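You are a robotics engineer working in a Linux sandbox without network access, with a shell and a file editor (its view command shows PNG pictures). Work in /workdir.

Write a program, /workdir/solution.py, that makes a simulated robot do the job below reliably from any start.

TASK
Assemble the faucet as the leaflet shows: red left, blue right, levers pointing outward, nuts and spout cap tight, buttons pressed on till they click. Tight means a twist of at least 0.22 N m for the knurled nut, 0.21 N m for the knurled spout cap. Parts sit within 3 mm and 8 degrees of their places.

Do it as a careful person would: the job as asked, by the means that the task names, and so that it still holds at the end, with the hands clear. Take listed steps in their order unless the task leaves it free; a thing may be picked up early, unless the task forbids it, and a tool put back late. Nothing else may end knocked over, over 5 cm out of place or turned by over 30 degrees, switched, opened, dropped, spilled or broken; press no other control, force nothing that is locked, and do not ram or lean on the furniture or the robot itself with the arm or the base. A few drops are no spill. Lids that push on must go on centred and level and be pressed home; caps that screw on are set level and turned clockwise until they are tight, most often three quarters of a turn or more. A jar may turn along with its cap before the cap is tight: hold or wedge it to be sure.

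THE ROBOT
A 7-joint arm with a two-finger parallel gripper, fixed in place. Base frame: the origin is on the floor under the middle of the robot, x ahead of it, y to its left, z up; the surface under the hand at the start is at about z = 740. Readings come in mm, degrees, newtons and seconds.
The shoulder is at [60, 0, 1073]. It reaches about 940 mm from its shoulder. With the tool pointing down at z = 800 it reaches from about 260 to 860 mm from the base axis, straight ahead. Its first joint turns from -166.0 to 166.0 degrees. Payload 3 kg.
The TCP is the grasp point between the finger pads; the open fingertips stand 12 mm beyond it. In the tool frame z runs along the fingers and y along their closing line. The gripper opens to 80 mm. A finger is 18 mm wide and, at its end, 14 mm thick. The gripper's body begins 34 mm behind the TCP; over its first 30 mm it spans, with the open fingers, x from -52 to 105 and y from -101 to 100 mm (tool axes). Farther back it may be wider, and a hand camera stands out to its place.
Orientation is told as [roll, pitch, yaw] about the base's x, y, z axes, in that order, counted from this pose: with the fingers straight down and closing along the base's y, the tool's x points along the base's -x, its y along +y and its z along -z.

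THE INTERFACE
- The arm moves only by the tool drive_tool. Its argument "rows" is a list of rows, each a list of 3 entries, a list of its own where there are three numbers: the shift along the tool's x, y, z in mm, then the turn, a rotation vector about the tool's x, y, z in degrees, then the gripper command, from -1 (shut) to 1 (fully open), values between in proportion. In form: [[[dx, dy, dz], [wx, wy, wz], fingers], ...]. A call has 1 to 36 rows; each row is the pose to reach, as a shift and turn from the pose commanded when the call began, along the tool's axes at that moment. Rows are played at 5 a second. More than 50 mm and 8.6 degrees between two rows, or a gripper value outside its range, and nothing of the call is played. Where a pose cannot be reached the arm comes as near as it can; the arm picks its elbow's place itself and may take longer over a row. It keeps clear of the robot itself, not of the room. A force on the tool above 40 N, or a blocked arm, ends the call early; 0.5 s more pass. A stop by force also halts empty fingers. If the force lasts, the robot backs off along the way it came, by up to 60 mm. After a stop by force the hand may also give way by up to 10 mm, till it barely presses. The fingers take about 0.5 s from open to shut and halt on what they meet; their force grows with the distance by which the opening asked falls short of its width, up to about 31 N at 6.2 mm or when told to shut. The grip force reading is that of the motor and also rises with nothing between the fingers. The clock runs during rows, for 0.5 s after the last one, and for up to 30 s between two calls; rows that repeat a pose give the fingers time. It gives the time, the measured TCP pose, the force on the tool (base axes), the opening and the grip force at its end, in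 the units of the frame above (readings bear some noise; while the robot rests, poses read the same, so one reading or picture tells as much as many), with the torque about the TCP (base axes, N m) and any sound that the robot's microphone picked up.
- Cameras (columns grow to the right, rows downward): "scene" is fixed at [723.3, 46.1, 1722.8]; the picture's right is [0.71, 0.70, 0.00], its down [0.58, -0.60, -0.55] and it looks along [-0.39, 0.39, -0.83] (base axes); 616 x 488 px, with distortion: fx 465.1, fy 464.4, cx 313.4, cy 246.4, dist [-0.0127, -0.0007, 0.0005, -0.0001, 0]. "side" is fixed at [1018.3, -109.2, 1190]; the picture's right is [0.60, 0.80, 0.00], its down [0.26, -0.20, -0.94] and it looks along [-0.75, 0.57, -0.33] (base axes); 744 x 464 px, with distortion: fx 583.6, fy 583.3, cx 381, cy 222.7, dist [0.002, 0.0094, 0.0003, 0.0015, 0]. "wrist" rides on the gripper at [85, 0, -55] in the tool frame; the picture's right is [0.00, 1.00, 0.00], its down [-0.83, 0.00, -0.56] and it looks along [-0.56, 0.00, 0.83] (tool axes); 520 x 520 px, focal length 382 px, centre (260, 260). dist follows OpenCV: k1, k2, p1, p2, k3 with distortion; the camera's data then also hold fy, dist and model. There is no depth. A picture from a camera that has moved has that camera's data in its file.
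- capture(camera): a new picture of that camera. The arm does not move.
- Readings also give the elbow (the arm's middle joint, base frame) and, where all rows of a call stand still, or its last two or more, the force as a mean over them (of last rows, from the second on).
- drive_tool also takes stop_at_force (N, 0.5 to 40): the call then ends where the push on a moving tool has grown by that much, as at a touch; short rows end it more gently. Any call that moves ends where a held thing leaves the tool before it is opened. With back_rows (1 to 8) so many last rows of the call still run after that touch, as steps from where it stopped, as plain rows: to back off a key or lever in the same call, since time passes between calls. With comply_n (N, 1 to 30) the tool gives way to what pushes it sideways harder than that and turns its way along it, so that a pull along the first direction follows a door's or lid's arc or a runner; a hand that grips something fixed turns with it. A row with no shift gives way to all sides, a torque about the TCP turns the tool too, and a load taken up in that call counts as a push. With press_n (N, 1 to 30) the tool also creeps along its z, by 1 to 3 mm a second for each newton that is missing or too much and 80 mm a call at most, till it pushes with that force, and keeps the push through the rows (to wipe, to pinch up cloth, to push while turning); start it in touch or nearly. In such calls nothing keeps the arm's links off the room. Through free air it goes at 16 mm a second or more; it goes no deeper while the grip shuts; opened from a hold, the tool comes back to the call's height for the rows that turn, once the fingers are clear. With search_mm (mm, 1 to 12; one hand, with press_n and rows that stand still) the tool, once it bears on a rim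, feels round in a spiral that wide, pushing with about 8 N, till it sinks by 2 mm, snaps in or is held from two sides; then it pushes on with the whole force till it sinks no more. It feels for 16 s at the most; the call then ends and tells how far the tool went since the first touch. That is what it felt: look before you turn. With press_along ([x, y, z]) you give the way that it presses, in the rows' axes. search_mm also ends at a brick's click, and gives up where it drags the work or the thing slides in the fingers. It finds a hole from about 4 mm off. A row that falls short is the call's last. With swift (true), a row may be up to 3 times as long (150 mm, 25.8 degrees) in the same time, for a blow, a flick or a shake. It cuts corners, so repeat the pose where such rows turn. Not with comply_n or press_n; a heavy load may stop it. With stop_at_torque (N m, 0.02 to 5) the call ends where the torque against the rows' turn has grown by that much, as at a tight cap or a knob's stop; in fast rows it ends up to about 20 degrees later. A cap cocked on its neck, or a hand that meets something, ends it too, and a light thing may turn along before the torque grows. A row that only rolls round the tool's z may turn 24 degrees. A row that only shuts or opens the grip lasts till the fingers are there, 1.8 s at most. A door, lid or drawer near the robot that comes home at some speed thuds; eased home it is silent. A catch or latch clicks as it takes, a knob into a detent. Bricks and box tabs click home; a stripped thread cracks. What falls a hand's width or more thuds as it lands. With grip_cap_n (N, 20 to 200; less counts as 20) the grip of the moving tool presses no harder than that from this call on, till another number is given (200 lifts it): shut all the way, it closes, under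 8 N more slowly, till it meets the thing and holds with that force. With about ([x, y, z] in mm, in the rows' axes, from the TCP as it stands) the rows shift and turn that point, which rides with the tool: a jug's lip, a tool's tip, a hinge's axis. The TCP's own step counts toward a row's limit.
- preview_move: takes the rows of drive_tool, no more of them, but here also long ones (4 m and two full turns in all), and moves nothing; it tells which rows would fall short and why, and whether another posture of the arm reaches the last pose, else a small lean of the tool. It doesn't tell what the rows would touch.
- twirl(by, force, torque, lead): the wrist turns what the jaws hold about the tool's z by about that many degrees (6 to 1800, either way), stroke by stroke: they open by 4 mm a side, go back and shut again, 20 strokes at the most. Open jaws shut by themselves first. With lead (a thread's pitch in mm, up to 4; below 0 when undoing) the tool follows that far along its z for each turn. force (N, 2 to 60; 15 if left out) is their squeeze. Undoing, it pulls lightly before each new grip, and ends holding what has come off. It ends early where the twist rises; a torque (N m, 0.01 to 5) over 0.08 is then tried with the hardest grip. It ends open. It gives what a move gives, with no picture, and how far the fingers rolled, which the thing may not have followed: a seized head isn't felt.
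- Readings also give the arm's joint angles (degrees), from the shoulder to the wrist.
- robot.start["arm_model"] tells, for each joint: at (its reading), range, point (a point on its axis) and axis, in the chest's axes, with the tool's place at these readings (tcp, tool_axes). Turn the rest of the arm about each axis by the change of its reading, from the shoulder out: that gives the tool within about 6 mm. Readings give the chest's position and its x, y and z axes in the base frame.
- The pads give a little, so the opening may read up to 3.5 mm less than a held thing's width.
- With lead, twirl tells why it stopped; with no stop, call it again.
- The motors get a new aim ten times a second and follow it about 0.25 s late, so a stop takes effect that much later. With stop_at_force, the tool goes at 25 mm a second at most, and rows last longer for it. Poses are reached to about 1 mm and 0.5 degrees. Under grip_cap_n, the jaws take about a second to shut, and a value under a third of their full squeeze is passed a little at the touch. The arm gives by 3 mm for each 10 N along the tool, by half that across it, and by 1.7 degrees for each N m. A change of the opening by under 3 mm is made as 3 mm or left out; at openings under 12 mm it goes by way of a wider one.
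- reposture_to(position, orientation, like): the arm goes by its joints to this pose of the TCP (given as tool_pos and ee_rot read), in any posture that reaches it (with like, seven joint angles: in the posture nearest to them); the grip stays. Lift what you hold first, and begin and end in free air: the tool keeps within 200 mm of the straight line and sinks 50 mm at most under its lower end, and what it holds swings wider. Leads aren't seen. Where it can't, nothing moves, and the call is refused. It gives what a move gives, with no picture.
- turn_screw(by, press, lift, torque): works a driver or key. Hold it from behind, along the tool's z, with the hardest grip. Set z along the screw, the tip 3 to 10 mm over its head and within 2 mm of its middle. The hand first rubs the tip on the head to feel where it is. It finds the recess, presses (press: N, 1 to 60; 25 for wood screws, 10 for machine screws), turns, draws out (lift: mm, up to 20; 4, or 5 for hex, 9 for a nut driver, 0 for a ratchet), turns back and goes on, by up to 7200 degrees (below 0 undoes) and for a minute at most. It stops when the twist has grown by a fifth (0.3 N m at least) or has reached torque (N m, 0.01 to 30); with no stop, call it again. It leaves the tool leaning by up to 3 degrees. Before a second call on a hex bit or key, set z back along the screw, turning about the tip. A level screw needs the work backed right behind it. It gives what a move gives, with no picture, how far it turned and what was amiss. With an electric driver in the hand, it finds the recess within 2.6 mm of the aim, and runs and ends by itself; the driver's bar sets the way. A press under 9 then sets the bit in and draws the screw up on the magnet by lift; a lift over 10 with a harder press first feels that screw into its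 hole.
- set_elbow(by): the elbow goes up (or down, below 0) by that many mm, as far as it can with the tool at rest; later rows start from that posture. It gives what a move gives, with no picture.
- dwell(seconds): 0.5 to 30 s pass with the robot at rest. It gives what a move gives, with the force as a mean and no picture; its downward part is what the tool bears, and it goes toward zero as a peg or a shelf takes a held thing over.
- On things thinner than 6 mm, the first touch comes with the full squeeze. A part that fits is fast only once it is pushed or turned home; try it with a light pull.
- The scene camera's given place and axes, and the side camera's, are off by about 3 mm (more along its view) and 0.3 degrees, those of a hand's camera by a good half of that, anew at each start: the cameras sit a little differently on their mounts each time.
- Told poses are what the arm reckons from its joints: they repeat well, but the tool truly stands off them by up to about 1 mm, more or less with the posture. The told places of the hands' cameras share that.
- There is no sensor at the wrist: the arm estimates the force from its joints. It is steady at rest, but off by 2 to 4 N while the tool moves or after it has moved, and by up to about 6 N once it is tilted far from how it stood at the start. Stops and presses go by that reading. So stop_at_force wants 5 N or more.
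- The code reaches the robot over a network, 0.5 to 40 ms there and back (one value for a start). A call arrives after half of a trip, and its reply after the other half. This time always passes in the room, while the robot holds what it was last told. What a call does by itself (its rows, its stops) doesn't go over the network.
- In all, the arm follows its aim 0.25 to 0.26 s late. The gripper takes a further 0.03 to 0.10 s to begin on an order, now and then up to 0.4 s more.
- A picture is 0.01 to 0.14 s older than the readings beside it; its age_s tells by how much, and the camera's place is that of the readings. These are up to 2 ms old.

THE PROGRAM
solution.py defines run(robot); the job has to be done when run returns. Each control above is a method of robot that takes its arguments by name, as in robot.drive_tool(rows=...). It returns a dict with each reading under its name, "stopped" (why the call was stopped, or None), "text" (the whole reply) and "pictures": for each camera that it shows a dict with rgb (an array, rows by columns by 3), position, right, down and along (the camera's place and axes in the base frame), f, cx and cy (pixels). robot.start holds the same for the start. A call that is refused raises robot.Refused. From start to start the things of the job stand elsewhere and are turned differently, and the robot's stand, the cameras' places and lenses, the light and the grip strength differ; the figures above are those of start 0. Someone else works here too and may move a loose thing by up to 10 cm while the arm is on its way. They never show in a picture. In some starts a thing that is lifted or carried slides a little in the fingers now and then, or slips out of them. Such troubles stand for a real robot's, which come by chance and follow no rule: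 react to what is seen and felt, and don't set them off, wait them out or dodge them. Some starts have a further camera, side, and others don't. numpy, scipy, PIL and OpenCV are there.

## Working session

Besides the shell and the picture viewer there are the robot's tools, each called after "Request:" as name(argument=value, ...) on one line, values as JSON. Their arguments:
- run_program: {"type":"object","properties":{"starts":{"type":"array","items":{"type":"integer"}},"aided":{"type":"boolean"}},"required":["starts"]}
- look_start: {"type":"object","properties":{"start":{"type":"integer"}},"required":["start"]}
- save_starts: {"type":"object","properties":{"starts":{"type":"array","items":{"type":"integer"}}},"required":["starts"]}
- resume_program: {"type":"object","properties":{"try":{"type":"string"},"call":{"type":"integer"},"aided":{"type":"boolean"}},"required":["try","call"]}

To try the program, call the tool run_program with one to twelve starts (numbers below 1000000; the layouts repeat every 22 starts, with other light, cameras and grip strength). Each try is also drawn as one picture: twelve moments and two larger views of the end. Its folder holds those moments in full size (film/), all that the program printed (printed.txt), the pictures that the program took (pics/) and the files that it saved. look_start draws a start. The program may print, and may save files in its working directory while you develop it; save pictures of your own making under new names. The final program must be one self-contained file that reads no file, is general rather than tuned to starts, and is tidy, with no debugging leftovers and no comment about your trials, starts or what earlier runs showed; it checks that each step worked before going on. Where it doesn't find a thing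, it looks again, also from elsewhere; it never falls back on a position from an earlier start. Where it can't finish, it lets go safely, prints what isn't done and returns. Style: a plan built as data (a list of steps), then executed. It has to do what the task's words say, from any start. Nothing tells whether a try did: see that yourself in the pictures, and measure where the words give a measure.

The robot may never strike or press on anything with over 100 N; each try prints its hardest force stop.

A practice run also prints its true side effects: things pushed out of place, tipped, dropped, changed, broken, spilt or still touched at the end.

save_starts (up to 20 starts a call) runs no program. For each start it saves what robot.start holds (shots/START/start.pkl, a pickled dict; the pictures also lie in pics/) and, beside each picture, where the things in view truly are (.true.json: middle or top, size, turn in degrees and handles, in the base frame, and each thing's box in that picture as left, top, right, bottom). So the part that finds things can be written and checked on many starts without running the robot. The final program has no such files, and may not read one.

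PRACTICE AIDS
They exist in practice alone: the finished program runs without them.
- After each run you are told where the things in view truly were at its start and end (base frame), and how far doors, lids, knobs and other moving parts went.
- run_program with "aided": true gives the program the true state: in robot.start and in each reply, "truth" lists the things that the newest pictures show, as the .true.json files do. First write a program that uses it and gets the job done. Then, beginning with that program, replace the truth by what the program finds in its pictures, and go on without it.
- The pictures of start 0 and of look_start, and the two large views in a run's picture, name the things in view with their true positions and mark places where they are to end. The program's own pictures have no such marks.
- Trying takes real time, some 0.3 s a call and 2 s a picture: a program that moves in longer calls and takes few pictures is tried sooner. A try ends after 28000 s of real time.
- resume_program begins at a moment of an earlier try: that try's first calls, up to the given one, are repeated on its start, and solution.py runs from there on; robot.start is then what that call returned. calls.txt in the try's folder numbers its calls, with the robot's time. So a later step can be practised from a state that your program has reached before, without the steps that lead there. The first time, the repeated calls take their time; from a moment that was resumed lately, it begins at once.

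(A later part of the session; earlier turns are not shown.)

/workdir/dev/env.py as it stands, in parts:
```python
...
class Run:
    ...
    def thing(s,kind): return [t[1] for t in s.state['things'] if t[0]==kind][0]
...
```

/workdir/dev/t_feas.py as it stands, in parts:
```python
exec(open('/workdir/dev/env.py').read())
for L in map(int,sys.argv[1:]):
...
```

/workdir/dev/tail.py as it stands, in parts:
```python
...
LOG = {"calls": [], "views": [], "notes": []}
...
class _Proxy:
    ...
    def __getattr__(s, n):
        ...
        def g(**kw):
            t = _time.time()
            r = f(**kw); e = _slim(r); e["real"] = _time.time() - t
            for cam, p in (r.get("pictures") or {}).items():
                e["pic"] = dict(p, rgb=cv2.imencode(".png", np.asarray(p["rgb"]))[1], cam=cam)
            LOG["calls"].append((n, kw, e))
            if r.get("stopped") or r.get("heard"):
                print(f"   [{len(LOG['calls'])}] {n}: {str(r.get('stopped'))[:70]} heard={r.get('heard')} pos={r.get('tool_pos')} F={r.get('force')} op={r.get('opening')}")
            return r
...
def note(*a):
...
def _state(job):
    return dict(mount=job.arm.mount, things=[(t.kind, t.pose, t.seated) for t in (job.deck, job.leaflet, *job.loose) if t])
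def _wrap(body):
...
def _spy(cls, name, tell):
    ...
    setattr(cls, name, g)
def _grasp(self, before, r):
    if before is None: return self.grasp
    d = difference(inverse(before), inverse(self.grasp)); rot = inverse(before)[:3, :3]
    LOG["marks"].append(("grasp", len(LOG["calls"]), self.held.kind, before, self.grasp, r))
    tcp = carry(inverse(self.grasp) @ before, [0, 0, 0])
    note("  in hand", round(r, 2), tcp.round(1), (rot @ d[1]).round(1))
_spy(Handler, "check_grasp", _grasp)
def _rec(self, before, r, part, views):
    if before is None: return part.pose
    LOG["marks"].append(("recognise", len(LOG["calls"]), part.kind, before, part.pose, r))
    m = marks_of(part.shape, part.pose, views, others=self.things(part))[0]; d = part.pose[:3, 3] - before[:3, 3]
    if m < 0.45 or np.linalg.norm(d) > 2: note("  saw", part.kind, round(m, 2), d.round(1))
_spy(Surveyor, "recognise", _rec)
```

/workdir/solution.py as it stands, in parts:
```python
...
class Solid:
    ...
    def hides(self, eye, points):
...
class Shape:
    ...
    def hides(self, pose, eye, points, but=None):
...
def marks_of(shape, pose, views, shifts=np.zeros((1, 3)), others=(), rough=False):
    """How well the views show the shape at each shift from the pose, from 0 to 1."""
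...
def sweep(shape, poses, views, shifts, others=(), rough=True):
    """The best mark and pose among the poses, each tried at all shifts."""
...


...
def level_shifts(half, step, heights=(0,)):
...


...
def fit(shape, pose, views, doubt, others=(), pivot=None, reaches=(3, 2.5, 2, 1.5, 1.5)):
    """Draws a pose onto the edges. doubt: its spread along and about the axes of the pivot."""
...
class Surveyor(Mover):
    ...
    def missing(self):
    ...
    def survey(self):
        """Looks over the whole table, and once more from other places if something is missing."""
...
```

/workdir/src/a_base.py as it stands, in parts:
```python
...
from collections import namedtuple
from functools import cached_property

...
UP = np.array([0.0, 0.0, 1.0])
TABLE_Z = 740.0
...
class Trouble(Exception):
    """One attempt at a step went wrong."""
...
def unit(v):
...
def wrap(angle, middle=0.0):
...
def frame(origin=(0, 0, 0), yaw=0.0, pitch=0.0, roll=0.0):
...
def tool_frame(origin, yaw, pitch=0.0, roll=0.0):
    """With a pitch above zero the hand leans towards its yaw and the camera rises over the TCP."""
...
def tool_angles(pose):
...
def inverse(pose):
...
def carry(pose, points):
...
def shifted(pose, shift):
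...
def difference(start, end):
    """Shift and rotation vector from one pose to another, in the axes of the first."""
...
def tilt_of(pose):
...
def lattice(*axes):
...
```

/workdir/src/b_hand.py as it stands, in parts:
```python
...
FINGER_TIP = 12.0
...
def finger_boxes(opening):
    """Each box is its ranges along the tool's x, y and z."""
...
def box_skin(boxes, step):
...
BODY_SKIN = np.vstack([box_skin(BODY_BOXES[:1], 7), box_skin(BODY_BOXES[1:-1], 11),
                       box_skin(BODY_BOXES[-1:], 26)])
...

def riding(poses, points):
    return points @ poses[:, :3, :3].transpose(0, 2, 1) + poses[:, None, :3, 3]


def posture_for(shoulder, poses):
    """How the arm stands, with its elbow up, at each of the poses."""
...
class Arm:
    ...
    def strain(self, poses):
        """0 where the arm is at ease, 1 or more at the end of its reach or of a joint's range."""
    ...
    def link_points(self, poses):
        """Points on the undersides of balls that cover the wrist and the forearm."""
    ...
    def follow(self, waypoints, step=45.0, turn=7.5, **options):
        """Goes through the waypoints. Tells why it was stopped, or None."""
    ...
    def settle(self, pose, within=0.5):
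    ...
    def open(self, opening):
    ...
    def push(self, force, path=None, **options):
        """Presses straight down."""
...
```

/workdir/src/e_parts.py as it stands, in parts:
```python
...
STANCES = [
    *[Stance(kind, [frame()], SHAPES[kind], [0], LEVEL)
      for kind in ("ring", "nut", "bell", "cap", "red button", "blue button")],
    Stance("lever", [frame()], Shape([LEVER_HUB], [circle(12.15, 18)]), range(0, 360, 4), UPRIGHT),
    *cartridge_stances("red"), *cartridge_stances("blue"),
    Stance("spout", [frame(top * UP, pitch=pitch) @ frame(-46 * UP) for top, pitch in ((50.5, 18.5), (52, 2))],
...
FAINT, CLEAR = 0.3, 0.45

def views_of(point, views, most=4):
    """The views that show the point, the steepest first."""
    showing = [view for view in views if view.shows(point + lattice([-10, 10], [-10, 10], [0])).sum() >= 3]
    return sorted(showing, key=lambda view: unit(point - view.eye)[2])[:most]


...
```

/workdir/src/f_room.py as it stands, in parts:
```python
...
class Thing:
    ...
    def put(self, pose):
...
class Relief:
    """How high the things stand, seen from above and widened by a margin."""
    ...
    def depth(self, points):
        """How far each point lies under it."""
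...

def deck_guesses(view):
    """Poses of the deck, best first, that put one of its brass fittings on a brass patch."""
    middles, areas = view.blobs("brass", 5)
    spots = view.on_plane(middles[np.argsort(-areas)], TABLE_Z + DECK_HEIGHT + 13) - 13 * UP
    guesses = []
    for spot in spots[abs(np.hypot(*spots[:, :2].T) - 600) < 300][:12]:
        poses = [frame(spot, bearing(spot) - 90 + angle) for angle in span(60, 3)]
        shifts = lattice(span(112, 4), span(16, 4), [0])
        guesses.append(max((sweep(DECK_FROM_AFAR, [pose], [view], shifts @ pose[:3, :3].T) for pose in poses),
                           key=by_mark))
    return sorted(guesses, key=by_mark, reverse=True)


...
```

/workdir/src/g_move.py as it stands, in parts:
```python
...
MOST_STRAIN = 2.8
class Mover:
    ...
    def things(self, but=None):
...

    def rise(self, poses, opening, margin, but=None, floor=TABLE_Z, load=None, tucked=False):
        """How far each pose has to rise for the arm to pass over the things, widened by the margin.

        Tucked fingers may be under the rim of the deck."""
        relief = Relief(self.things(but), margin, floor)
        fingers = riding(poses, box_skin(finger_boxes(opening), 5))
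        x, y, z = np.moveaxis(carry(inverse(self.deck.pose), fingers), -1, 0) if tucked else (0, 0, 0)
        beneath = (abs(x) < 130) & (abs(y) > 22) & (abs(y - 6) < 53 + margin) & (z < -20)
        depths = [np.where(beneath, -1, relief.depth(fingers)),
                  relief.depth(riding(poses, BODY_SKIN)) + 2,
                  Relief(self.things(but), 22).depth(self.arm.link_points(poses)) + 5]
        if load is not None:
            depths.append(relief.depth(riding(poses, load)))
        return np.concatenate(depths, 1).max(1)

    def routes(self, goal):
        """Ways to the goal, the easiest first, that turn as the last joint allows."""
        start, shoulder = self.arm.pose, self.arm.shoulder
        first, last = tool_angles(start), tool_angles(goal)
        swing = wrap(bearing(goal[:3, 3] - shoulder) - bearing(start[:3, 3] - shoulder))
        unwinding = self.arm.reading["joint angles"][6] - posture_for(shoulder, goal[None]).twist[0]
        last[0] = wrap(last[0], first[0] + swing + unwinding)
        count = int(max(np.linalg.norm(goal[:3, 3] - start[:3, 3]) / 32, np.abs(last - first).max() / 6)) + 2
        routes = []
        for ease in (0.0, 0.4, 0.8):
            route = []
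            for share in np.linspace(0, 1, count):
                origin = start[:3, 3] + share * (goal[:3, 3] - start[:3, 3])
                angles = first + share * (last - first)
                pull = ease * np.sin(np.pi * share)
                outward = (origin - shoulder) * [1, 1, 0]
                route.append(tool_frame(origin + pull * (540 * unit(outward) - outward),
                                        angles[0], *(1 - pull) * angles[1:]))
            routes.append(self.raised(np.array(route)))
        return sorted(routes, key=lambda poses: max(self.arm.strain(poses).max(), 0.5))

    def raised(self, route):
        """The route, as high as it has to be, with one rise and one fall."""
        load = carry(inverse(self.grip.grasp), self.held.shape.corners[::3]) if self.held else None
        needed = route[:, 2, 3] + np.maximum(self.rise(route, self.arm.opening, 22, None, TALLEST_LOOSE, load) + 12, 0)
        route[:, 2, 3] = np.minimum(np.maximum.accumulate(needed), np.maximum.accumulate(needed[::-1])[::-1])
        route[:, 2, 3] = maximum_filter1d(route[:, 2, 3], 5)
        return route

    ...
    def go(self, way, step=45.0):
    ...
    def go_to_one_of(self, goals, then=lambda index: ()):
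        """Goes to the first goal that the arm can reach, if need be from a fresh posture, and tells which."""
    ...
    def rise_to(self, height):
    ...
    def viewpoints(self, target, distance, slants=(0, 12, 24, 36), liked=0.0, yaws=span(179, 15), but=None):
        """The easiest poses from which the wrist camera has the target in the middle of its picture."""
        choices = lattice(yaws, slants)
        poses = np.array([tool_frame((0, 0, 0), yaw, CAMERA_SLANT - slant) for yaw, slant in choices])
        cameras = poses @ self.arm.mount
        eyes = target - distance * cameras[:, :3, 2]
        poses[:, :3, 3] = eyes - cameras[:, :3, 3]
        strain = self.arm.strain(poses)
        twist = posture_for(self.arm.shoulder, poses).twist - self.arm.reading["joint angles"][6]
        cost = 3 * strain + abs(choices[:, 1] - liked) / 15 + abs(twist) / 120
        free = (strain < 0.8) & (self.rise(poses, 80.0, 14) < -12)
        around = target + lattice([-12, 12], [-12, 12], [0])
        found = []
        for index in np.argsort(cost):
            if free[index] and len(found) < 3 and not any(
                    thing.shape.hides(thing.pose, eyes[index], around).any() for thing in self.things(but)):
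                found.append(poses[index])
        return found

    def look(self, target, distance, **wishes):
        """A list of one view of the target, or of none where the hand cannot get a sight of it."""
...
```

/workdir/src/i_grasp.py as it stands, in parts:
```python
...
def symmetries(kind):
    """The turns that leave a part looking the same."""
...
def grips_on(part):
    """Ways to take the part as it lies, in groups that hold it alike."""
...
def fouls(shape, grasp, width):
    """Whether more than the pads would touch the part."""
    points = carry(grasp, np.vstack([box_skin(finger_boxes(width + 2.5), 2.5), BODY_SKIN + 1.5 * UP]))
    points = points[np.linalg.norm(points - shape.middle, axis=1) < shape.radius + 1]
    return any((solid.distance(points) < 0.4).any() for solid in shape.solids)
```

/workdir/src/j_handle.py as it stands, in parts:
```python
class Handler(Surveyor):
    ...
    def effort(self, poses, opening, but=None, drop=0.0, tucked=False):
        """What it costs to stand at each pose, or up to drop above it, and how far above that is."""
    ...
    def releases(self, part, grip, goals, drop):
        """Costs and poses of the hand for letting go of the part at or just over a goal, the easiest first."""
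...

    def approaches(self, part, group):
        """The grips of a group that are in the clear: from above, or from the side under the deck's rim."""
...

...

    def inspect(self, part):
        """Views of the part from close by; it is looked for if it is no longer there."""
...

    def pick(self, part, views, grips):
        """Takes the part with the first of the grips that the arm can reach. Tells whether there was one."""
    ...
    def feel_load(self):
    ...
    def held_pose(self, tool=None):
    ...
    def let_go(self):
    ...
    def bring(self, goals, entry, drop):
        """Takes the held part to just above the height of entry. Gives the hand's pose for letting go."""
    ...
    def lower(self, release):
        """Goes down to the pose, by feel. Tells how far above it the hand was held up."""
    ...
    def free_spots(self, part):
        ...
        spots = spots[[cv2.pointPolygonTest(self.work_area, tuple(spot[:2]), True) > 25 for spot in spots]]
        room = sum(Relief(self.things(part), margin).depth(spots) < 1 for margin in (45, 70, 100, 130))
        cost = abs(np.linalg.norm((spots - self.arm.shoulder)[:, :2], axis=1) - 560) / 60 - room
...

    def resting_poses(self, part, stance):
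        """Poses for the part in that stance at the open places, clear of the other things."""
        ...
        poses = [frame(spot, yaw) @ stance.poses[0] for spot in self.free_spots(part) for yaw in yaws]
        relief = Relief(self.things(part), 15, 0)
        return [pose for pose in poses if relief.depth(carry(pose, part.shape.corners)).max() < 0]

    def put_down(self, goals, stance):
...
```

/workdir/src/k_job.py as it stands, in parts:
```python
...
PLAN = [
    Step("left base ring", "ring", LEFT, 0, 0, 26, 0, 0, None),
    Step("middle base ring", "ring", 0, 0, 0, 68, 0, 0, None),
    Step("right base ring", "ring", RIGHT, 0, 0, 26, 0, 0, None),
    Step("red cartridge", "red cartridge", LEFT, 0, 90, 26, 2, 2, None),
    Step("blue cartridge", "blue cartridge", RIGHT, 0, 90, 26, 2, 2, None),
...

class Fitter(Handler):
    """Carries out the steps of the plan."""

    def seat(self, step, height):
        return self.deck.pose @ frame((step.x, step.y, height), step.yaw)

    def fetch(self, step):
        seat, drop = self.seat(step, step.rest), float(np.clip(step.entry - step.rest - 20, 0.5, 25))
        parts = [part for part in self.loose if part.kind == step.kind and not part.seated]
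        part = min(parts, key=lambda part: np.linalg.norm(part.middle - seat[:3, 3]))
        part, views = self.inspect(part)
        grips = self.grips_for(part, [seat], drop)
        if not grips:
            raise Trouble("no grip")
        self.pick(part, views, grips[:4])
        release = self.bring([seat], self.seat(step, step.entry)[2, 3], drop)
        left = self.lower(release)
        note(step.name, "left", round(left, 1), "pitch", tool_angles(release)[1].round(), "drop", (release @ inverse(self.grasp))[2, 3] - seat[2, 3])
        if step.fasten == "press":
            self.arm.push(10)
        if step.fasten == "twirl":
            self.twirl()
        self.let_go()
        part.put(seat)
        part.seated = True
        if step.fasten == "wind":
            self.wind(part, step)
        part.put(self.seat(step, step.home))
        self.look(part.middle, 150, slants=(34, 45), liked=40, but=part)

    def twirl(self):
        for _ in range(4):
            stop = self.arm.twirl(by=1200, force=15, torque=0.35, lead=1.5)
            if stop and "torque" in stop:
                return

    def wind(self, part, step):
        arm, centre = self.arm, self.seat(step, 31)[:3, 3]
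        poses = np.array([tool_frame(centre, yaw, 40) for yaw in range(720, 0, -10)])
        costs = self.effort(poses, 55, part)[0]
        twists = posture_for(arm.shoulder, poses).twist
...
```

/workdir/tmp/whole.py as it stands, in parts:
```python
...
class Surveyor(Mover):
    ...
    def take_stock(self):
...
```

```bash
cd /workdir; python3 - <<'E'
import os;os.chdir('/workdir')
def sub(f,a,b):
    s=open(f).read(); assert a in s,(f,a); open(f,'w').write(s.replace(a,b))
sub('src/a_base.py','import cached_property','import cached_property, lru_cache')
sub('src/b_hand.py','''def riding(''','''@lru_cache(maxsize=None)
def finger_skin(opening, step=5.0):
    return box_skin(finger_boxes(opening), step)


def riding(''')
sub('src/i_grasp.py','box_skin(finger_boxes(width + 2.5), 2.5)','finger_skin(width + 2.5, 2.5)')
s=open('src/g_move.py').read()
i=s.index('    def rise(');j=s.index('    def routes')
s=s[:i]+'''    def relief(self, margin, but=None, floor=TABLE_Z):
        return relief_of(tuple((thing, thing.pose.tobytes()) for thing in self.things(but)), margin, floor)

    def rise(self, poses, opening, margin, but=None, floor=TABLE_Z, load=(), tucked=False):
        """How far each pose has to rise for the arm to pass over the things, widened by the margin.

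        Tucked fingers may be under the rim of the deck."""
        relief, fingers = self.relief(margin, but, floor), riding(poses, finger_skin(round(opening)))
        depths = [relief.depth(fingers), relief.depth(riding(poses, BODY_SKIN)) + 2,
                  self.relief(22, but).depth(self.arm.link_points(poses)) + 5,
                  relief.depth(riding(poses, np.reshape(load, (-1, 3))))]
        if tucked:
            x, y, z = np.moveaxis(carry(inverse(self.deck.pose), fingers), -1, 0)
            depths[0][(abs(x) < 130) & (abs(y) > 22) & (abs(y - 6.5) < 53.5 + margin) & (z < -20)] = -1
        return np.concatenate(depths, 1).max(1)

'''+s[j:]
s=s.replace("if self.held else None\n        needed","if self.held else ()\n        needed")
s=s.replace('''        around = target + lattice([-12, 12], [-12, 12], [0])
        found = []
        for index in np.argsort(cost):
            if free[index] and len(found) < 3 and not any(
                    thing.shape.hides(thing.pose, eyes[index], around).any() for thing in self.things(but)):
                found.append(poses[index])
''','''        found = []
        for index in np.argsort(cost):
            around = target + lattice([-14, 14], [-14, 14], [0]) + 35 * unit(eyes[index] - target)
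            if free[index] and len(found) < 3 and not any(
                    thing.shape.hides(thing.pose, eyes[index], around).any() for thing in self.things(but)):
                found.append(poses[index])
''')
open('src/g_move.py','w').write(s)
sub('src/f_room.py','''def deck_guesses''','''@lru_cache(maxsize=16)
def relief_of(placed_things, margin, floor):
    return Relief([thing for thing, _ in placed_things], margin, floor)


def deck_guesses''')
s=open('src/j_handle.py').read()
i=s.index('    def approaches');j=s.index('    def inspect')
s=s[:i]+'''    def pulls(self, part):
        """Tells for shifts of the part whether it can be lifted after them; and the lengths worth trying."""
        corners, rim = carry(part.pose, part.shape.corners[::2]), Relief([self.deck], 2, 0)
        near = part.low[2] < TABLE_Z + 5 and Relief([self.deck], 20, 0).depth(corners).max() > 0
        return lambda pull: not near or rim.depth(corners + pull).max() < 0, (0, 30, -30)[:3 if near else 1]

    def approaches(self, part, group, liftable, reaches):
        """The grips of a group that are in the clear: from above, or from the side under the deck's rim."""
        tools = group.tool[self.rise(group.tool, group.opening, 3, part, tucked=len(reaches) > 1) <= 0]
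        for reach in reaches if len(tools) else ():
            pulls = reach * unit(np.cross(tools[:, :3, 1], UP))
            costs = self.effort(tools, group.opening, part, tucked=bool(reach))[0]
            costs += abs(posture_for(self.arm.shoulder, tools).twist - self.arm.reading["joint angles"][6]) / 600
            for k in [k for k in np.argsort(costs) if np.isfinite(costs[k]) and liftable(pulls[k])][:4]:
                way = np.array([shifted(tools[k], share * pulls[k]) for share in (1, 0.5)])
                if not reach or (self.rise(way[:1], group.opening, 1)[0] <= 0 and
                                 self.rise(way, group.opening, 1, tucked=True).max() <= 0):
                    yield group._replace(cost=group.cost + costs[k] + abs(reach) / 50, tool=tools[k], pull=pulls[k])

    def grips_for(self, part, goals, drop):
        """Unlike grips with which the part can be both taken and put at a goal, the easiest first."""
        groups, found, pulls = list(grips_on(part)), [], self.pulls(part)
        strains = self.arm.strain(np.concatenate([group.tool for group in groups]))
        strains = np.minimum.reduceat(strains, np.cumsum([0] + [len(group.tool) for group in groups[:-1]]))
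        for least, group in sorted(((group.cost + 3 * strain, group) for group, strain in zip(groups, strains)
                                    if strain <= MOST_STRAIN), key=by_mark):
            if least > min((grip.cost for grip in found), default=np.inf) + (0 if len(found) > 8 else 1.5):
                break
            grips = list(self.approaches(part, group, *pulls))
            if grips and not fouls(part.shape, group.grasp, group.width):
                for cost, _ in self.releases(part, group, goals, drop)[:1]:
                    found += [grip._replace(cost=grip.cost + cost) for grip in grips]
        chosen = []
        for grip in sorted(found, key=by_mark):
            if len(chosen) < 8 and all(np.linalg.norm(difference(grip.tool, other.tool)[1]) > 9 for other in chosen):
                chosen.append(grip)
        return chosen

'''+s[j:]
s=s.replace("Relief(self.things(part), margin).depth(spots)","self.relief(margin, part).depth(spots)").replace("Relief(self.things(part), 15, 0)","self.relief(15, part, 0)")
open('src/j_handle.py','w').write(s)
s=open('src/k_job.py').read()
s=s[:s.index('class Fitter')]+'''class Fitter(Handler):
    """Carries out the steps of the plan."""

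    def seat(self, step, height):
        return self.deck.pose @ frame((step.x, step.y, height), step.yaw)

    def carry_out(self, step):
        seat = self.seat(step, step.home)
        part = self.choose(step.kind, seat[:3, 3])
        for _ in range(ATTEMPTS):
            try:
                if not part.seated:
                    self.take(part, step)
                    self.insert(part, step)
                if step.fasten:
                    getattr(self, step.fasten)(part, step)
                self.confirm(part, step)
                return
            except Trouble as trouble:
                print(f"{step.name}: {trouble}")
                self.recover()
        raise Trouble(f"{ATTEMPTS} attempts failed")

    def choose(self, kind, near):
        for again in (False, True):
            if again:
                self.survey()
            parts = [part for part in self.loose if part.kind == kind and not part.seated]
            if parts:
                return min(parts, key=lambda part: np.linalg.norm(part.middle - near))
        raise Trouble(f"no {kind} was found")

    def recover(self):
        """Leaves the hand empty and in the clear."""
        arm, part = self.arm, self.held
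        if part:
            try:
                self.feel_load()
                self.rise_to(arm.pose[2, 3] + 25)
                stance = stances_of(part.kind)[0]
                self.put_down(self.resting_poses(part, stance), stance)
                return
            except Trouble:
                part.put(self.held_pose())
                self.held = None
                arm.open(self.grip.opening)
        self.rise_to(arm.pose[2, 3] + 40)

    def take(self, part, step):
        """Picks the part up for its seat. Where no grip serves for both, it is first put elsewhere."""
        seats = [self.seat(step, step.rest)]
        for _ in range(3):
            views = self.inspect(part)
            grips = self.grips_for(part, seats, drop_for(step))
            if self.pick(part, views, [grip for grip in grips if grip.cost < 4.5]):
                return
            goals = [pose for pose in self.resting_poses(part, part.stance)[:16]
                     if any(grip.cost < 3.5 for grip in self.grips_for(Thing(part.kind, pose), seats, drop_for(step)))]
            moves = self.grips_for(part, goals, 2.0) if goals else []
            if grips and (not moves or moves[0].cost > grips[0].cost - 1) and self.pick(part, views, grips):
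                return
            if not self.pick(part, views, moves):
                break
            self.put_down(goals, part.stance)
        raise Trouble(f"there is no way to take the {part.kind}")

    def insert(self, part, step):
        self.arm.heard = ""
        release = self.bring([self.seat(step, step.rest)], self.seat(step, step.entry)[2, 3], drop_for(step))
        short = self.lower(release)
        if short > 2.5:
            self.arm.push(8, search_mm=4)
            short = self.lower(release) if self.arm.pose[2, 3] > release[2, 3] + 2.5 else 0
        if short > 2.5:
            raise Trouble(f"the {part.kind} sticks {short:.0f} mm above its seat")
        self.let_go()
        part.put(self.seat(step, step.rest))
        part.seated = True

    def confirm(self, part, step):
        """Looks whether the part is where it belongs."""
        home = self.seat(step, step.home)
        views = self.look(carry(home, [0, 0, part.shape.corners[:, 2].max() - 5]), 140, slants=(34, 45), liked=38, but=part)
        mark, pose = self.find_on_seat(part, step, views)
        shift, _ = difference(home, pose)
        part.put(home)
        if mark < FAINT or np.linalg.norm(shift) > 2.5:
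            note(step.name, "DOUBT", round(mark, 2), shift)

    def find_on_seat(self, part, step, views):
        others = self.things(part)
        poses = [self.seat(step, height) for height in np.arange(step.home - 2, step.entry + 3, 1.5)]
        _, pose = sweep(part.shape, poses, views, level_shifts(1, 1), others, rough=False)
        pose = fit(part.shape, pose, views, (0.5, 0.5, 1.5, 1.5, 1.5, 2 * (len(symmetries(part.kind)) < 3)), others)
        return marks_of(part.shape, pose, views, others=others)[0], pose

    def stand_over(self, point, opening, part):
        """Brings the hand, fingers down, to 25 mm over the point. Gives its pose at the point."""
        poses = np.array([tool_frame(point, yaw) for yaw in range(0, 360, 15)])
        costs = self.effort(poses, opening, part)[0] + abs(posture_for(self.arm.shoulder, poses).twist + 45) / 100
        poses = [poses[k] for k in np.argsort(costs)[:4] if np.isfinite(costs[k])]
        self.arm.open(opening)
        index = self.go_to_one_of([shifted(pose, 25 * UP) for pose in poses], lambda index: [poses[index]])
        if index is None:
            raise Trouble(f"the arm cannot reach the {part.kind}")
        return poses[index]

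    def press(self, part, step):
        """Presses a button on with the shut fingertips until it clicks."""
        arm = self.arm
        if "snap" not in arm.heard:
            pose = self.stand_over(self.seat(step, step.rest + 12 + FINGER_TIP)[:3, 3], 0, part)
            arm.settle(shifted(pose, 5 * UP))
            arm.follow([shifted(pose, -1.0 * UP)], step=2, stop_at_force=6)
            for force in (12, 20, 28):
                if "snap" not in arm.heard:
                    arm.push(force)
            self.go([shifted(arm.pose, 20 * UP)])
        if "snap" not in arm.heard:
            raise Trouble(f"the {part.kind} did not click")

    def twirl(self, part, step):
        """Screws the cap down from above."""
        arm = self.arm
        pose = self.stand_over(self.seat(step, step.rest + 14.5)[:3, 3], 42, part)
        arm.follow([pose], step=4, stop_at_force=8)
        arm.settle(pose)
        for _ in range(4):
            stop = arm.twirl(by=1500, force=15, torque=0.35, lead=1.5)
            if "torque" in (stop or ""):
                break
        self.go([shifted(arm.pose, 30 * UP)])
        if "torque" not in (stop or ""):
            raise Trouble("the cap did not come tight")

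    def stroke_for(self, part, centre):
        """The longest easy clockwise arc of the leaning hand round the nut."""
        poses = np.array([tool_frame(centre, yaw, 45) for yaw in range(720, 0, -10)])
        costs = self.effort(poses, 54, part)[0]
        jumps = np.abs(np.diff(posture_for(self.arm.shoulder, poses).twist)) > 90
        arcs = [(costs[k:k + length].mean() + 12 / length, k, length) for length in (13, 11, 9, 7, 5, 3)
                for k in range(36) if not jumps[k:k + length - 1].any()]
        return [poses[k:k + length] for cost, k, length in sorted(arcs)[:6] if np.isfinite(cost)]

    def wind(self, part, step):
        """Screws a nut down stroke by stroke, with the hand leaning past the stem."""
        arm = self.arm
        arcs = self.stroke_for(part, self.seat(step, 31)[:3, 3])
        arm.open(54)
        index = self.go_to_one_of([shifted(arc[0], 45 * UP) for arc in arcs], lambda index: arcs[index])
        if index is None:
            raise Trouble("there is no room to turn the nut")
        arc, tight, wound = arcs[index], 0, 0
        arm.follow([arc[0]], step=4, stop_at_force=8)
        while tight < 2 and wound < 2000:
            arm.settle(arc[0], 0.8)
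            arm.open(0)
            stop = arm.follow(arc[1:4] if tight else arc[1:], turn=1.7 if tight else 5.1, stop_at_torque=0.3)
            loaded, turn = arm.reading["torque"][2], wrap(tool_angles(arc[0])[0] - tool_angles(arm.pose)[0])
            arm.open(54)
            twist, wound = loaded - arm.reading["torque"][2], wound + max(turn, 10)
            if stop or twist > 0.2:
                note("   wound", round(wound), len(arc), round(turn), loaded, round(twist, 2))
            tight = tight + 1 if twist > 0.27 else 0
            arm.follow(arc[:max(round(turn / 10), 1)][::-1])
        self.go([shifted(arm.pose, 45 * UP)])
        if tight < 2:
            raise Trouble("the nut did not come tight")
'''
s=s.replace(''']


class Fitter''',''']
ATTEMPTS = 4


def drop_for(step):
    """How far the part may slide down by itself: what carries it has to guide it all the way."""
    return float(np.clip(step.entry - step.rest - 20, 0.5, 25))


class Fitter''')
open('src/k_job.py','w').write(s)
sub('src/e_parts.py','''def views_of''','''def stances_of(kind):
    return [stance for stance in STANCES if stance.kind == kind]


def views_of''')
s=open('dev/tail.py').read()
s=s[:s.index('def _grasp')]+'''def _grasp(self, before, r):
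    if before is None: return self.grip.grasp
    now = self.grip.grasp
    d = difference(inverse(before), inverse(now)); rot = inverse(before)[:3, :3]
    LOG["marks"].append(("grasp", len(LOG["calls"]), self.held.kind, before, now, r))
    tcp = carry(inverse(now) @ before, [0, 0, 0])
    if r < 0.45 or np.linalg.norm(tcp) > 2 or np.linalg.norm(d[1]) > 3: note("  in hand", self.held.kind, round(r, 2), tcp.round(1), (rot @ d[1]).round(1))
_spy(Handler, "check_grasp", _grasp)
def _rec(self, before, r, part, views):
    if before is None: return part.pose
    m = marks_of(part.shape, part.pose, views, others=self.things(part))[0]; d = part.pose[:3, 3] - before[:3, 3]
    LOG["marks"].append(("recognise", len(LOG["calls"]), part.kind, before, part.pose, m))
    if m < 0.4 or np.linalg.norm(d) > 3: note("  saw", part.kind, round(m, 2), d.round(1))
_spy(Surveyor, "recognise", _rec)
def _seat(self, before, r, part, step, views):
    if before is None: return 1
    LOG["marks"].append(("seat", len(LOG["calls"]), part.kind, self.seat(step, step.home), r[1], r[0], _state(self), len(views)))
_spy(Fitter, "find_on_seat", _seat)
def _pick(self, before, r, part, views, grips):
    if before is None:
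        LOG["marks"].append(("pick", len(LOG["calls"]), part.kind, [tuple(g) for g in grips], _state(self))); return 1
_spy(Handler, "pick", _pick)
def _hunt(self, before, r, part):
    if before is None: return part.pose
    note("  hunted", part.kind, (part.pose[:3, 3] - before[:3, 3]).round(), "tilt", tilt_of(part.pose).round())
_spy(Surveyor, "hunt", _hunt)
'''
s=s.replace('''            if r.get("stopped") or r.get("heard"):
                print(f"   [{len(LOG['calls'])}] {n}: {str(r.get('stopped'))[:70]} heard={r.get('heard')} pos={r.get('tool_pos')} F={r.get('force')} op={r.get('opening')}")''','''            why = str(r.get("stopped") or "")
            dull = ("stop_at_torque" in kw and "torque" in why) or "changed by as much" in why or "rose to the torque" in why or not why
            if not dull or r.get("heard") not in (None, ["snap"], "snap"):
                print(f"   [{len(LOG['calls'])}] {n[:5]}: {why[:60]} heard={r.get('heard')} pos={r.get('tool_pos')} op={r.get('opening')}")''')
s=s.replace('''    return dict(mount=job.arm.mount, things=[(t.kind, t.pose, t.seated) for t in''','''    return dict(mount=job.arm.mount, area=job.work_area, things=[(t.kind, t.pose, t.seated, next((i for i, s in enumerate(STANCES) if s is t.stance), None)) for t in''')
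s+='''def _load(j, state):
    j.arm.mount, j.work_area = state["mount"], state["area"]; j.loose = []
    for kind, pose, seated, i in state["things"]:
        t = Thing(kind, pose, None if i is None else STANCES[i]); t.seated = seated
        if kind in ("deck", "leaflet"): setattr(j, kind, t)
        else: j.loose.append(t)
'''
open('dev/tail.py','w').write(s)
E
cat > dev/x_job.py <<'E'
def body(robot):
    j = Fitter(robot)
    j.take_stock(); LOG["state"] = _state(j); LOG["survey"] = len(LOG["views"])
    if j.missing(): note("missing", j.missing())
    for step in PLAN:
        LOG["states"][len(LOG["calls"])] = (step.name, _state(j))
        try: j.carry_out(step)
        except Trouble as e:
            note(step.name, "GAVE UP", e); return
    note("ALL DONE")
run = _wrap(body)
E
(OMP_NUM_THREADS=1 timeout 550 python3 dev/t_feas.py 16 1 > tmp/o1 2>&1 & OMP_NUM_THREADS=1 timeout 550 python3 dev/t_feas.py 17 2 > tmp/o2 2>&1; wait); cat tmp/o1 tmp/o2
python3 dev/build.py tail x_job; python3 -c "exec(open('solution.py').read())"
```

```text
16 24 left base ring c4.1 s0.8 [-102   20    0] w54 | NONE left lever
1 8 right lever c4.0 s0.6 [-112   40    0] w27
17 22 NONE left lever | spout c2.9 s0.2 [ 78 -14  23] w17
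2 7 
```

Request:
run_program(starts=[0,2,5,12,14,16,17,20], aided=true)

```text
start 0: the simulator could not run this start; take another

start 2: the program ran to its end; ended at 7125 s after 5107 calls; force stops 1, the hardest at 40 N; side effects: none; picture: runs/014_start2/film.png
truly, at the start (base frame, mm): base ring middle [471.0, 231.0, 744.0], turned 165.0 degrees; base ring middle [253.0, 687.0, 744.0], turned -154.0 degrees; base ring middle [150.0, 650.0, 744.0], turned -100.0 degrees; red cartridge middle [616.0, 436.0, 780.0], turned 48.0 degrees; bell cover middle [329.0, 376.0, 763.0], turned -153.0 degrees; lever handle middle [64.0, 577.0, 749.0], turned -135.0 degrees; blue cartridge middle [637.0, 72.0, 780.0], turned -138.0 degrees; bell cover middle [239.0, 391.0, 763.0], turned -138.0 degrees; lever handle middle [25.0, 720.0, 749.0], turned -141.0 degrees; spout middle [773.0, 90.0, 765.0], turned -129.0 degrees; lift rod middle [718.0, 254.0, 790.0], turned -54.0 degrees; knurled nut middle [307.0, 573.0, 750.0], turned 108.0 degrees; red button middle [489.0, 161.0, 746.0], turned -50.0 degrees; knurled nut middle [165.0, 479.0, 750.0], turned -80.0 degrees; blue button middle [601.0, 136.0, 746.0], turned -64.0 degrees; knurled spout cap middle [582.0, 34.0, 750.0], turned -41.0 degrees
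truly, at the end (base frame, mm): base ring middle [484.0, 414.0, 816.0], turned 50.0 degrees; base ring middle [412.0, 485.0, 816.0], turned -109.0 degrees; base ring middle [557.0, 342.0, 816.0], turned -115.0 degrees; red cartridge middle [412.0, 485.0, 854.0], turned 135.0 degrees; bell cover middle [329.0, 376.0, 763.0], turned -153.0 degrees; lever handle middle [64.0, 577.0, 749.0], turned -135.0 degrees; blue cartridge middle [556.0, 341.0, 854.0], turned -46.0 degrees; bell cover middle [239.0, 391.0, 763.0], turned -138.0 degrees; lever handle middle [25.0, 720.0, 749.0], turned -141.0 degrees; spout middle [773.0, 90.0, 765.0], turned -129.0 degrees; lift rod middle [718.0, 254.0, 790.0], turned -54.0 degrees; knurled nut middle [412.0, 486.0, 838.0], turned 39.0 degrees; red button middle [489.0, 161.0, 746.0], turned -50.0 degrees; knurled nut middle [556.0, 342.0, 838.0], turned 76.0 degrees; blue button middle [601.0, 136.0, 746.0], turned -64.0 degrees; knurled spout cap middle [582.0, 34.0, 750.0], turned -41.0 degrees
0.36 0.0
[4854]    wound 1371 13 10 -0.51 -0.14
[4858]    wound 1381 13 10 -0.71 -0.31
[4862]    wound 1391 13 10 -0.4 0.06
[4866]    wound 1402 13 10 -0.43 0.02
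[4870]    wound 1412 13 10 -0.3 0.05
[4874]    wound 1422 13 8 -0.54 -0.25
[4878]    wound 1432 13 10 -0.41 0.01
[4882]    wound 1443 13 10 -0.39 0.02
[4886]    wound 1453 13 10 -0.79 -0.34
[4890]    wound 1463 13 10 -0.66 -0.26
[4894]    wound 1475 13 12 -0.29 0.21
[4898]    wound 1487 13 12 -0.3 0.15
[4903]    wound 1497 13 1 -0.99 -0.5
[4907]    wound 1507 13 10 -0.65 -0.23
[4911]    wound 1518 13 10 -0.35 0.0
[4915]    wound 1528 13 10 -0.78 -0.35
[4919]    wound 1539 13 10 -0.59 -0.18
[4923]    wound 1549 13 10 -0.97 -0.41
[4927]    wound 1559 13 10 -0.34 0.14
[4931]    wound 1570 13 11 -0.25 0.12
[4935]    wound 1581 13 11 -0.57 -0.07
[4939]    wound 1593 13 11 -0.64 -0.21
[4943]    wound 1603 13 10 -0.43 0.0
[4947]    wound 1613 13 11 -0.59 -0.27
[4951]    wound 1624 13 10 -0.39 0.04
[4955]    wound 1634 13 11 -0.54 -0.06
[4959]    wound 1646 13 11 -0.46 0.05
[4965]    wound 1656 13 11 -0.56 -0.28
[4969]    wound 1666 13 2 -0.89 -0.49
[4973]    wound 1676 13 2 -0.77 -0.36
[4977]    wound 1688 13 12 -0.56 -0.15
[4981]    wound 1698 13 3 -1.17 -0.71
[4985]    wound 1709 13 10 -0.85 -0.27
[4989]    wound 1719 13 10 -0.76 -0.43
[4993]    wound 1729 13 10 -0.62 -0.18
[4997]    wound 1739 13 10 -0.63 -0.34
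[5001]    wound 1749 13 9 -0.91 -0.43
[5005]    wound 1759 13 10 -0.27 0.12
[5009]    wound 1769 13 10 -0.72 -0.33
[5013]    wound 1780 13 10 -0.38 0.02
[5017]    wound 1790 13 10 -0.32 0.16
[5021]    wound 1800 13 9 -0.62 -0.22
[5025]    wound 1810 13 10 -0.62 -0.27
[5029]    wound 1820 13 10 -0.5 -0.06
[5033]    wound 1831 13 11 -0.47 -0.02
[5037]    wound 1841 13 10 -0.53 -0.06
[5042]    wound 1851 13 2 -1.18 -0.74
[5048]    wound 1861 13 9 -0.68 -0.28
[5052]    wound 1871 13 9 -0.67 -0.27
[5056]    wound 1881 13 9 -0.6 -0.05
[5060]    wound 1891 13 9 -0.68 -0.29
[5064]    wound 1901 13 8 -0.64 -0.16
[5068]    wound 1911 13 8 -0.72 -0.34
[5072]    wound 1921 13 10 -0.48 -0.06
[5076]    wound 1931 13 10 -0.18 0.19
[5080]    wound 1941 13 10 -0.6 -0.15
[5084]    wound 1951 13 10 -0.28 0.11
[5088]    wound 1961 13 10 -0.75 -0.31
[5092]    wound 1971 13 10 -0.48 -0.13
[5096]    wound 1981 13 10 -0.39 0.03
[5100]    wound 1991 13 10 -0.58 -0.05
[5104]    wound 2001 13 7 -0.31 0.0
right nut: the nut did not come tight
[5107] right nut GAVE UP 4 attempts failed
real 7875 cpu 137 calls 5107 pics 48

start 5: the program ran to its end; ended at 4288 s after 3005 calls; force stops 0; side effects: none; picture: runs/014_start5/film.png
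truly, at the start (base frame, mm): base ring middle [188.0, 479.0, 744.0], turned -112.0 degrees; base ring middle [251.0, 331.0, 744.0], turned 90.0 degrees; base ring middle [-79.0, 586.0, 744.0], turned -142.0 degrees; red cartridge middle [428.0, 527.0, 780.0], turned 165.0 degrees; bell cover middle [350.0, 828.0, 763.0], turned 8.0 degrees; lever handle middle [128.0, 567.0, 749.0], turned 42.0 degrees; blue cartridge middle [343.0, 293.0, 780.0], turned -47.0 degrees; bell cover middle [16.0, 624.0, 763.0], turned 21.0 degrees; lever handle middle [149.0, 730.0, 749.0], turned -125.0 degrees; spout middle [622.0, 156.0, 777.0], turned -53.0 degrees; lift rod middle [554.0, 228.0, 790.0], turned -53.0 degrees; knurled nut middle [280.0, 614.0, 750.0], turned -15.0 degrees; red button middle [357.0, 228.0, 746.0], turned -30.0 degrees; knurled nut middle [190.0, 628.0, 750.0], turned -127.0 degrees; blue button middle [433.0, 132.0, 746.0], turned 6.0 degrees; knurled spout cap middle [523.0, 58.0, 750.0], turned -174.0 degrees
truly, at the end (base frame, mm): base ring middle [342.0, 485.0, 816.0], turned 113.0 degrees; base ring middle [414.0, 414.0, 816.0], turned -10.0 degrees; base ring middle [486.0, 342.0, 816.0], turned 163.0 degrees; red cartridge middle [341.0, 485.0, 854.0], turned 135.0 degrees; bell cover middle [350.0, 828.0, 763.0], turned 8.0 degrees; lever handle middle [128.0, 567.0, 749.0], turned 42.0 degrees; blue cartridge middle [485.0, 341.0, 854.0], turned -45.0 degrees; bell cover middle [16.0, 624.0, 763.0], turned 21.0 degrees; lever handle middle [149.0, 730.0, 749.0], turned -125.0 degrees; spout middle [622.0, 156.0, 777.0], turned -53.0 degrees; lift rod middle [554.0, 228.0, 790.0], turned -53.0 degrees; knurled nut middle [342.0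, 486.0, 838.0], turned -102.0 degrees; red button middle [357.0, 228.0, 746.0], turned -30.0 degrees; knurled nut middle [486.0, 342.0, 838.0], turned 129.0 degrees; blue button middle [433.0, 132.0, 746.0], turned 6.0 degrees; knurled spout cap middle [523.0, 58.0, 750.0], turned -174.0 degrees
 1169 13 2 -0.5 -0.22
[2742]    wound 1179 13 1 -0.56 -0.34
[2746]    wound 1189 13 1 -0.61 -0.19
[2750]    wound 1206 13 18 -0.57 -0.2
[2755]    wound 1216 13 1 -0.49 -0.17
[2759]    wound 1226 13 1 -0.55 -0.28
[2763]    wound 1236 13 1 -0.89 -0.46
[2767]    wound 1246 13 1 -0.79 -0.31
[2771]    wound 1256 13 2 -0.54 -0.38
[2775]    wound 1266 13 1 -0.46 -0.37
[2779]    wound 1284 13 18 -0.34 -0.09
[2783]    wound 1294 13 2 -0.54 -0.33
[2790]    wound 1312 13 18 -0.07 0.06
[2794]    wound 1322 13 2 -0.56 -0.33
[2798]    wound 1332 13 1 -0.55 -0.31
[2803]    wound 1353 13 21 -0.36 -0.13
[2808]    wound 1374 13 21 -0.54 0.03
[2812]    wound 1392 13 18 -0.81 -0.29
[2819]    wound 1402 13 1 -0.55 -0.25
[2824]    wound 1412 13 3 -0.29 -0.09
[2829]    wound 1431 13 19 -0.52 -0.29
[2834]    wound 1441 13 1 -0.46 -0.22
[2839]    wound 1451 13 1 -0.41 -0.19
[2843]    wound 1469 13 19 -0.37 -0.14
[2847]    wound 1479 13 1 -0.35 -0.17
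[2851]    wound 1489 13 1 -0.51 -0.07
[2855]    wound 1499 13 1 -0.34 -0.06
[2859]    wound 1550 13 50 -0.18 0.19
[2864]    wound 1569 13 20 -0.11 0.19
[2868]    wound 1579 13 2 -0.25 -0.1
[2872]    wound 1589 13 1 -0.58 -0.15
[2876]    wound 1608 13 18 -0.36 -0.17
[2881]    wound 1618 13 1 -0.53 -0.34
[2885]    wound 1628 13 1 -0.55 -0.38
[2889]    wound 1638 13 0 -0.25 -0.19
[2893]    wound 1648 13 1 -0.75 -0.41
[2897]    wound 1662 13 14 -0.74 -0.65
[2901]    wound 1672 13 2 -0.85 -0.38
[2905]    wound 1682 13 1 -0.46 -0.13
[2909]    wound 1692 13 1 -0.63 -0.43
[2913]    wound 1707 13 16 -0.56 -0.13
[2918]    wound 1723 13 16 -0.69 -0.5
[2922]    wound 1733 13 2 -0.45 -0.18
[2926]    wound 1743 13 1 -0.78 -0.39
[2930]    wound 1760 13 17 -0.36 -0.13
[2934]    wound 1770 13 1 -0.49 -0.24
[2938]    wound 1789 13 19 -0.44 0.06
[2942]    wound 1808 13 19 -0.23 0.28
[2946]    wound 1818 13 0 -0.74 -0.3
[2950]    wound 1828 13 1 -0.9 -0.44
[2954]    wound 1838 13 2 -0.65 -0.24
[2958]    wound 1848 13 6 -0.63 -0.17
[2962]    wound 1865 13 17 -0.15 0.34
[2966]    wound 1875 13 1 -0.56 -0.26
[2970]    wound 1885 13 1 -0.6 -0.36
[2974]    wound 1895 13 1 -0.11 -0.05
[2978]    wound 1905 13 2 -0.52 -0.25
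[2982]    wound 1922 13 16 -0.72 -0.22
[2986]    wound 1940 13 18 -0.18 0.19
[2990]    wound 1960 13 21 -0.5 -0.03
[2994]    wound 1970 13 0 -0.47 -0.15
[2998]    wound 1987 13 17 -0.2 0.12
[3002]    wound 2004 13 17 0.01 0.31
right nut: the nut did not come tight
[3005] right nut GAVE UP 4 attempts failed
real 4508 cpu 134 calls 3005 pics 53

start 12: the simulator could not run this start; take another

start 14: the simulator could not run this start; take another

start 16: the simulator could not run this start; take another

start 17: the simulator could not run this start; take another

start 20: the program ran to its end; ended at 4585 s after 3297 calls; force stops 0; side effects: none; picture: runs/014_start20/film.png
truly, at the start (base frame, mm): base ring middle [174.0, 426.0, 744.0], turned 162.0 degrees; base ring middle [416.0, 389.0, 744.0], turned -42.0 degrees; base ring middle [264.0, 733.0, 744.0], turned 139.0 degrees; red cartridge middle [699.0, 361.0, 780.0], turned -141.0 degrees; bell cover middle [70.0, 533.0, 763.0], turned -10.0 degrees; lever handle middle [63.0, 640.0, 749.0], turned -145.0 degrees; blue cartridge middle [572.0, 13.0, 780.0], turned 86.0 degrees; bell cover middle [467.0, 570.0, 763.0], turned -74.0 degrees; lever handle middle [207.0, 515.0, 749.0], turned -11.0 degrees; spout middle [742.0, 148.0, 777.0], turned -45.0 degrees; lift rod middle [665.0, 210.0, 790.0], turned -45.0 degrees; knurled nut middle [337.0, 582.0, 750.0], turned 53.0 degrees; red button middle [452.0, 291.0, 746.0], turned 130.0 degrees; knurled nut middle [137.0, 602.0, 750.0], turned -69.0 degrees; blue button middle [438.0, 103.0, 746.0], turned 52.0 degrees; knurled spout cap middle [503.0, 128.0, 750.0], turned -123.0 degrees
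truly, at the end (base frame, mm): base ring middle [484.0, 414.0, 816.0], turned 57.0 degrees; base ring middle [412.0, 486.0, 816.0], turned 84.0 degrees; base ring middle [556.0, 342.0, 816.0], turned -96.0 degrees; red cartridge middle [413.0, 486.0, 854.0], turned -45.0 degrees; bell cover middle [70.0, 533.0, 763.0], turned -10.0 degrees; lever handle middle [63.0, 640.0, 749.0], turned -145.0 degrees; blue cartridge middle [556.0, 342.0, 854.0], turned 136.0 degrees; bell cover middle [467.0, 570.0, 763.0], turned -74.0 degrees; lever handle middle [207.0, 515.0, 749.0], turned -11.0 degrees; spout middle [742.0, 148.0, 777.0], turned -45.0 degrees; lift rod middle [665.0, 210.0, 790.0], turned -45.0 degrees; knurled nut middle [412.0, 486.0, 838.0], turned -48.0 degrees; red button middle [452.0, 291.0, 746.0], turned 130.0 degrees; knurled nut middle [556.0, 342.0, 838.0], turned 160.0 degrees; blue button middle [438.0, 103.0, 746.0], turned 52.0 degrees; knurled spout cap middle [503.0, 128.0, 750.0], turned -123.0 degrees
3 13 10 -0.11 -0.02
[3024]    wound 1304 13 11 -0.34 -0.24
[3029]    wound 1315 13 10 -0.37 -0.28
[3033]    wound 1326 13 11 -0.52 -0.2
[3037]    wound 1336 13 1 -0.41 -0.42
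[3042]    wound 1346 13 1 -0.32 -0.29
[3048]    wound 1356 13 6 -0.46 -0.37
[3052]    wound 1366 13 6 -0.43 -0.2
[3056]    wound 1376 13 8 -0.36 -0.3
[3060]    wound 1388 13 12 -0.34 -0.17
[3064]    wound 1398 13 2 -0.78 -0.54
[3068]    wound 1408 13 0 -0.68 -0.56
[3072]    wound 1422 13 14 -0.15 -0.09
[3076]    wound 1432 13 2 -0.75 -0.6
[3080]    wound 1442 13 2 -0.39 -0.34
[3086]    wound 1454 13 12 -0.29 0.01
[3091]    wound 1467 13 14 -0.04 0.02
[3096]    wound 1477 13 2 -0.55 -0.32
[3100]    wound 1489 13 12 -0.42 -0.16
[3104]    wound 1499 13 2 -0.59 -0.49
[3108]    wound 1509 13 2 -0.45 -0.46
[3112]    wound 1519 13 1 -0.49 -0.16
[3116]    wound 1531 13 12 -0.49 -0.38
[3120]    wound 1541 13 2 -0.76 -0.58
[3124]    wound 1553 13 12 -0.17 -0.2
[3128]    wound 1564 13 12 -0.49 -0.44
[3132]    wound 1574 13 2 -0.61 -0.46
[3136]    wound 1584 13 10 -0.35 -0.15
[3140]    wound 1598 13 13 -0.15 0.07
[3144]    wound 1611 13 14 -0.03 0.01
[3148]    wound 1628 13 16 -0.24 -0.08
[3154]    wound 1638 13 2 -0.44 -0.28
[3158]    wound 1648 13 1 -0.52 -0.34
[3162]    wound 1658 13 1 -0.5 -0.35
[3170]    wound 1673 13 15 -0.43 -0.12
[3175]    wound 1683 13 0 -0.53 -0.42
[3179]    wound 1693 13 2 -0.64 -0.16
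[3183]    wound 1703 13 1 -0.38 -0.23
[3187]    wound 1713 13 1 -0.53 -0.33
[3192]    wound 1723 13 1 -0.4 -0.12
[3196]    wound 1737 13 14 -0.33 -0.09
[3202]    wound 1747 13 1 -0.37 -0.27
[3206]    wound 1757 13 1 -0.38 -0.16
[3210]    wound 1767 13 2 -0.53 -0.64
[3214]    wound 1777 13 3 -0.34 -0.21
[3218]    wound 1791 13 14 -0.1 -0.09
[3223]    wound 1801 13 1 -0.15 -0.06
[3227]    wound 1815 13 15 -0.24 0.01
[3231]    wound 1825 13 1 -0.52 -0.52
[3235]    wound 1835 13 1 -0.42 -0.34
[3239]    wound 1845 13 2 -0.35 -0.24
[3243]    wound 1858 13 13 -0.37 -0.26
[3249]    wound 1872 13 14 -0.27 -0.15
[3253]    wound 1882 13 2 -0.27 -0.27
[3259]    wound 1896 13 14 0.05 0.02
[3263]    wound 1906 13 2 -0.69 -0.59
[3267]    wound 1919 13 12 -0.11 0.0
[3271]    wound 1929 13 1 -0.34 -0.27
[3275]    wound 1939 13 3 -0.53 -0.33
[3280]    wound 1951 13 13 0.26 0.27
[3284]    wound 1964 13 13 -0.4 -0.29
[3290]    wound 1980 13 16 -0.04 0.15
[3294]    wound 2060 13 80 -0.38 -0.09
right nut: the nut did not come tight
[3297] right nut GAVE UP 4 attempts failed
real 4970 cpu 152 calls 3297 pics 63
```

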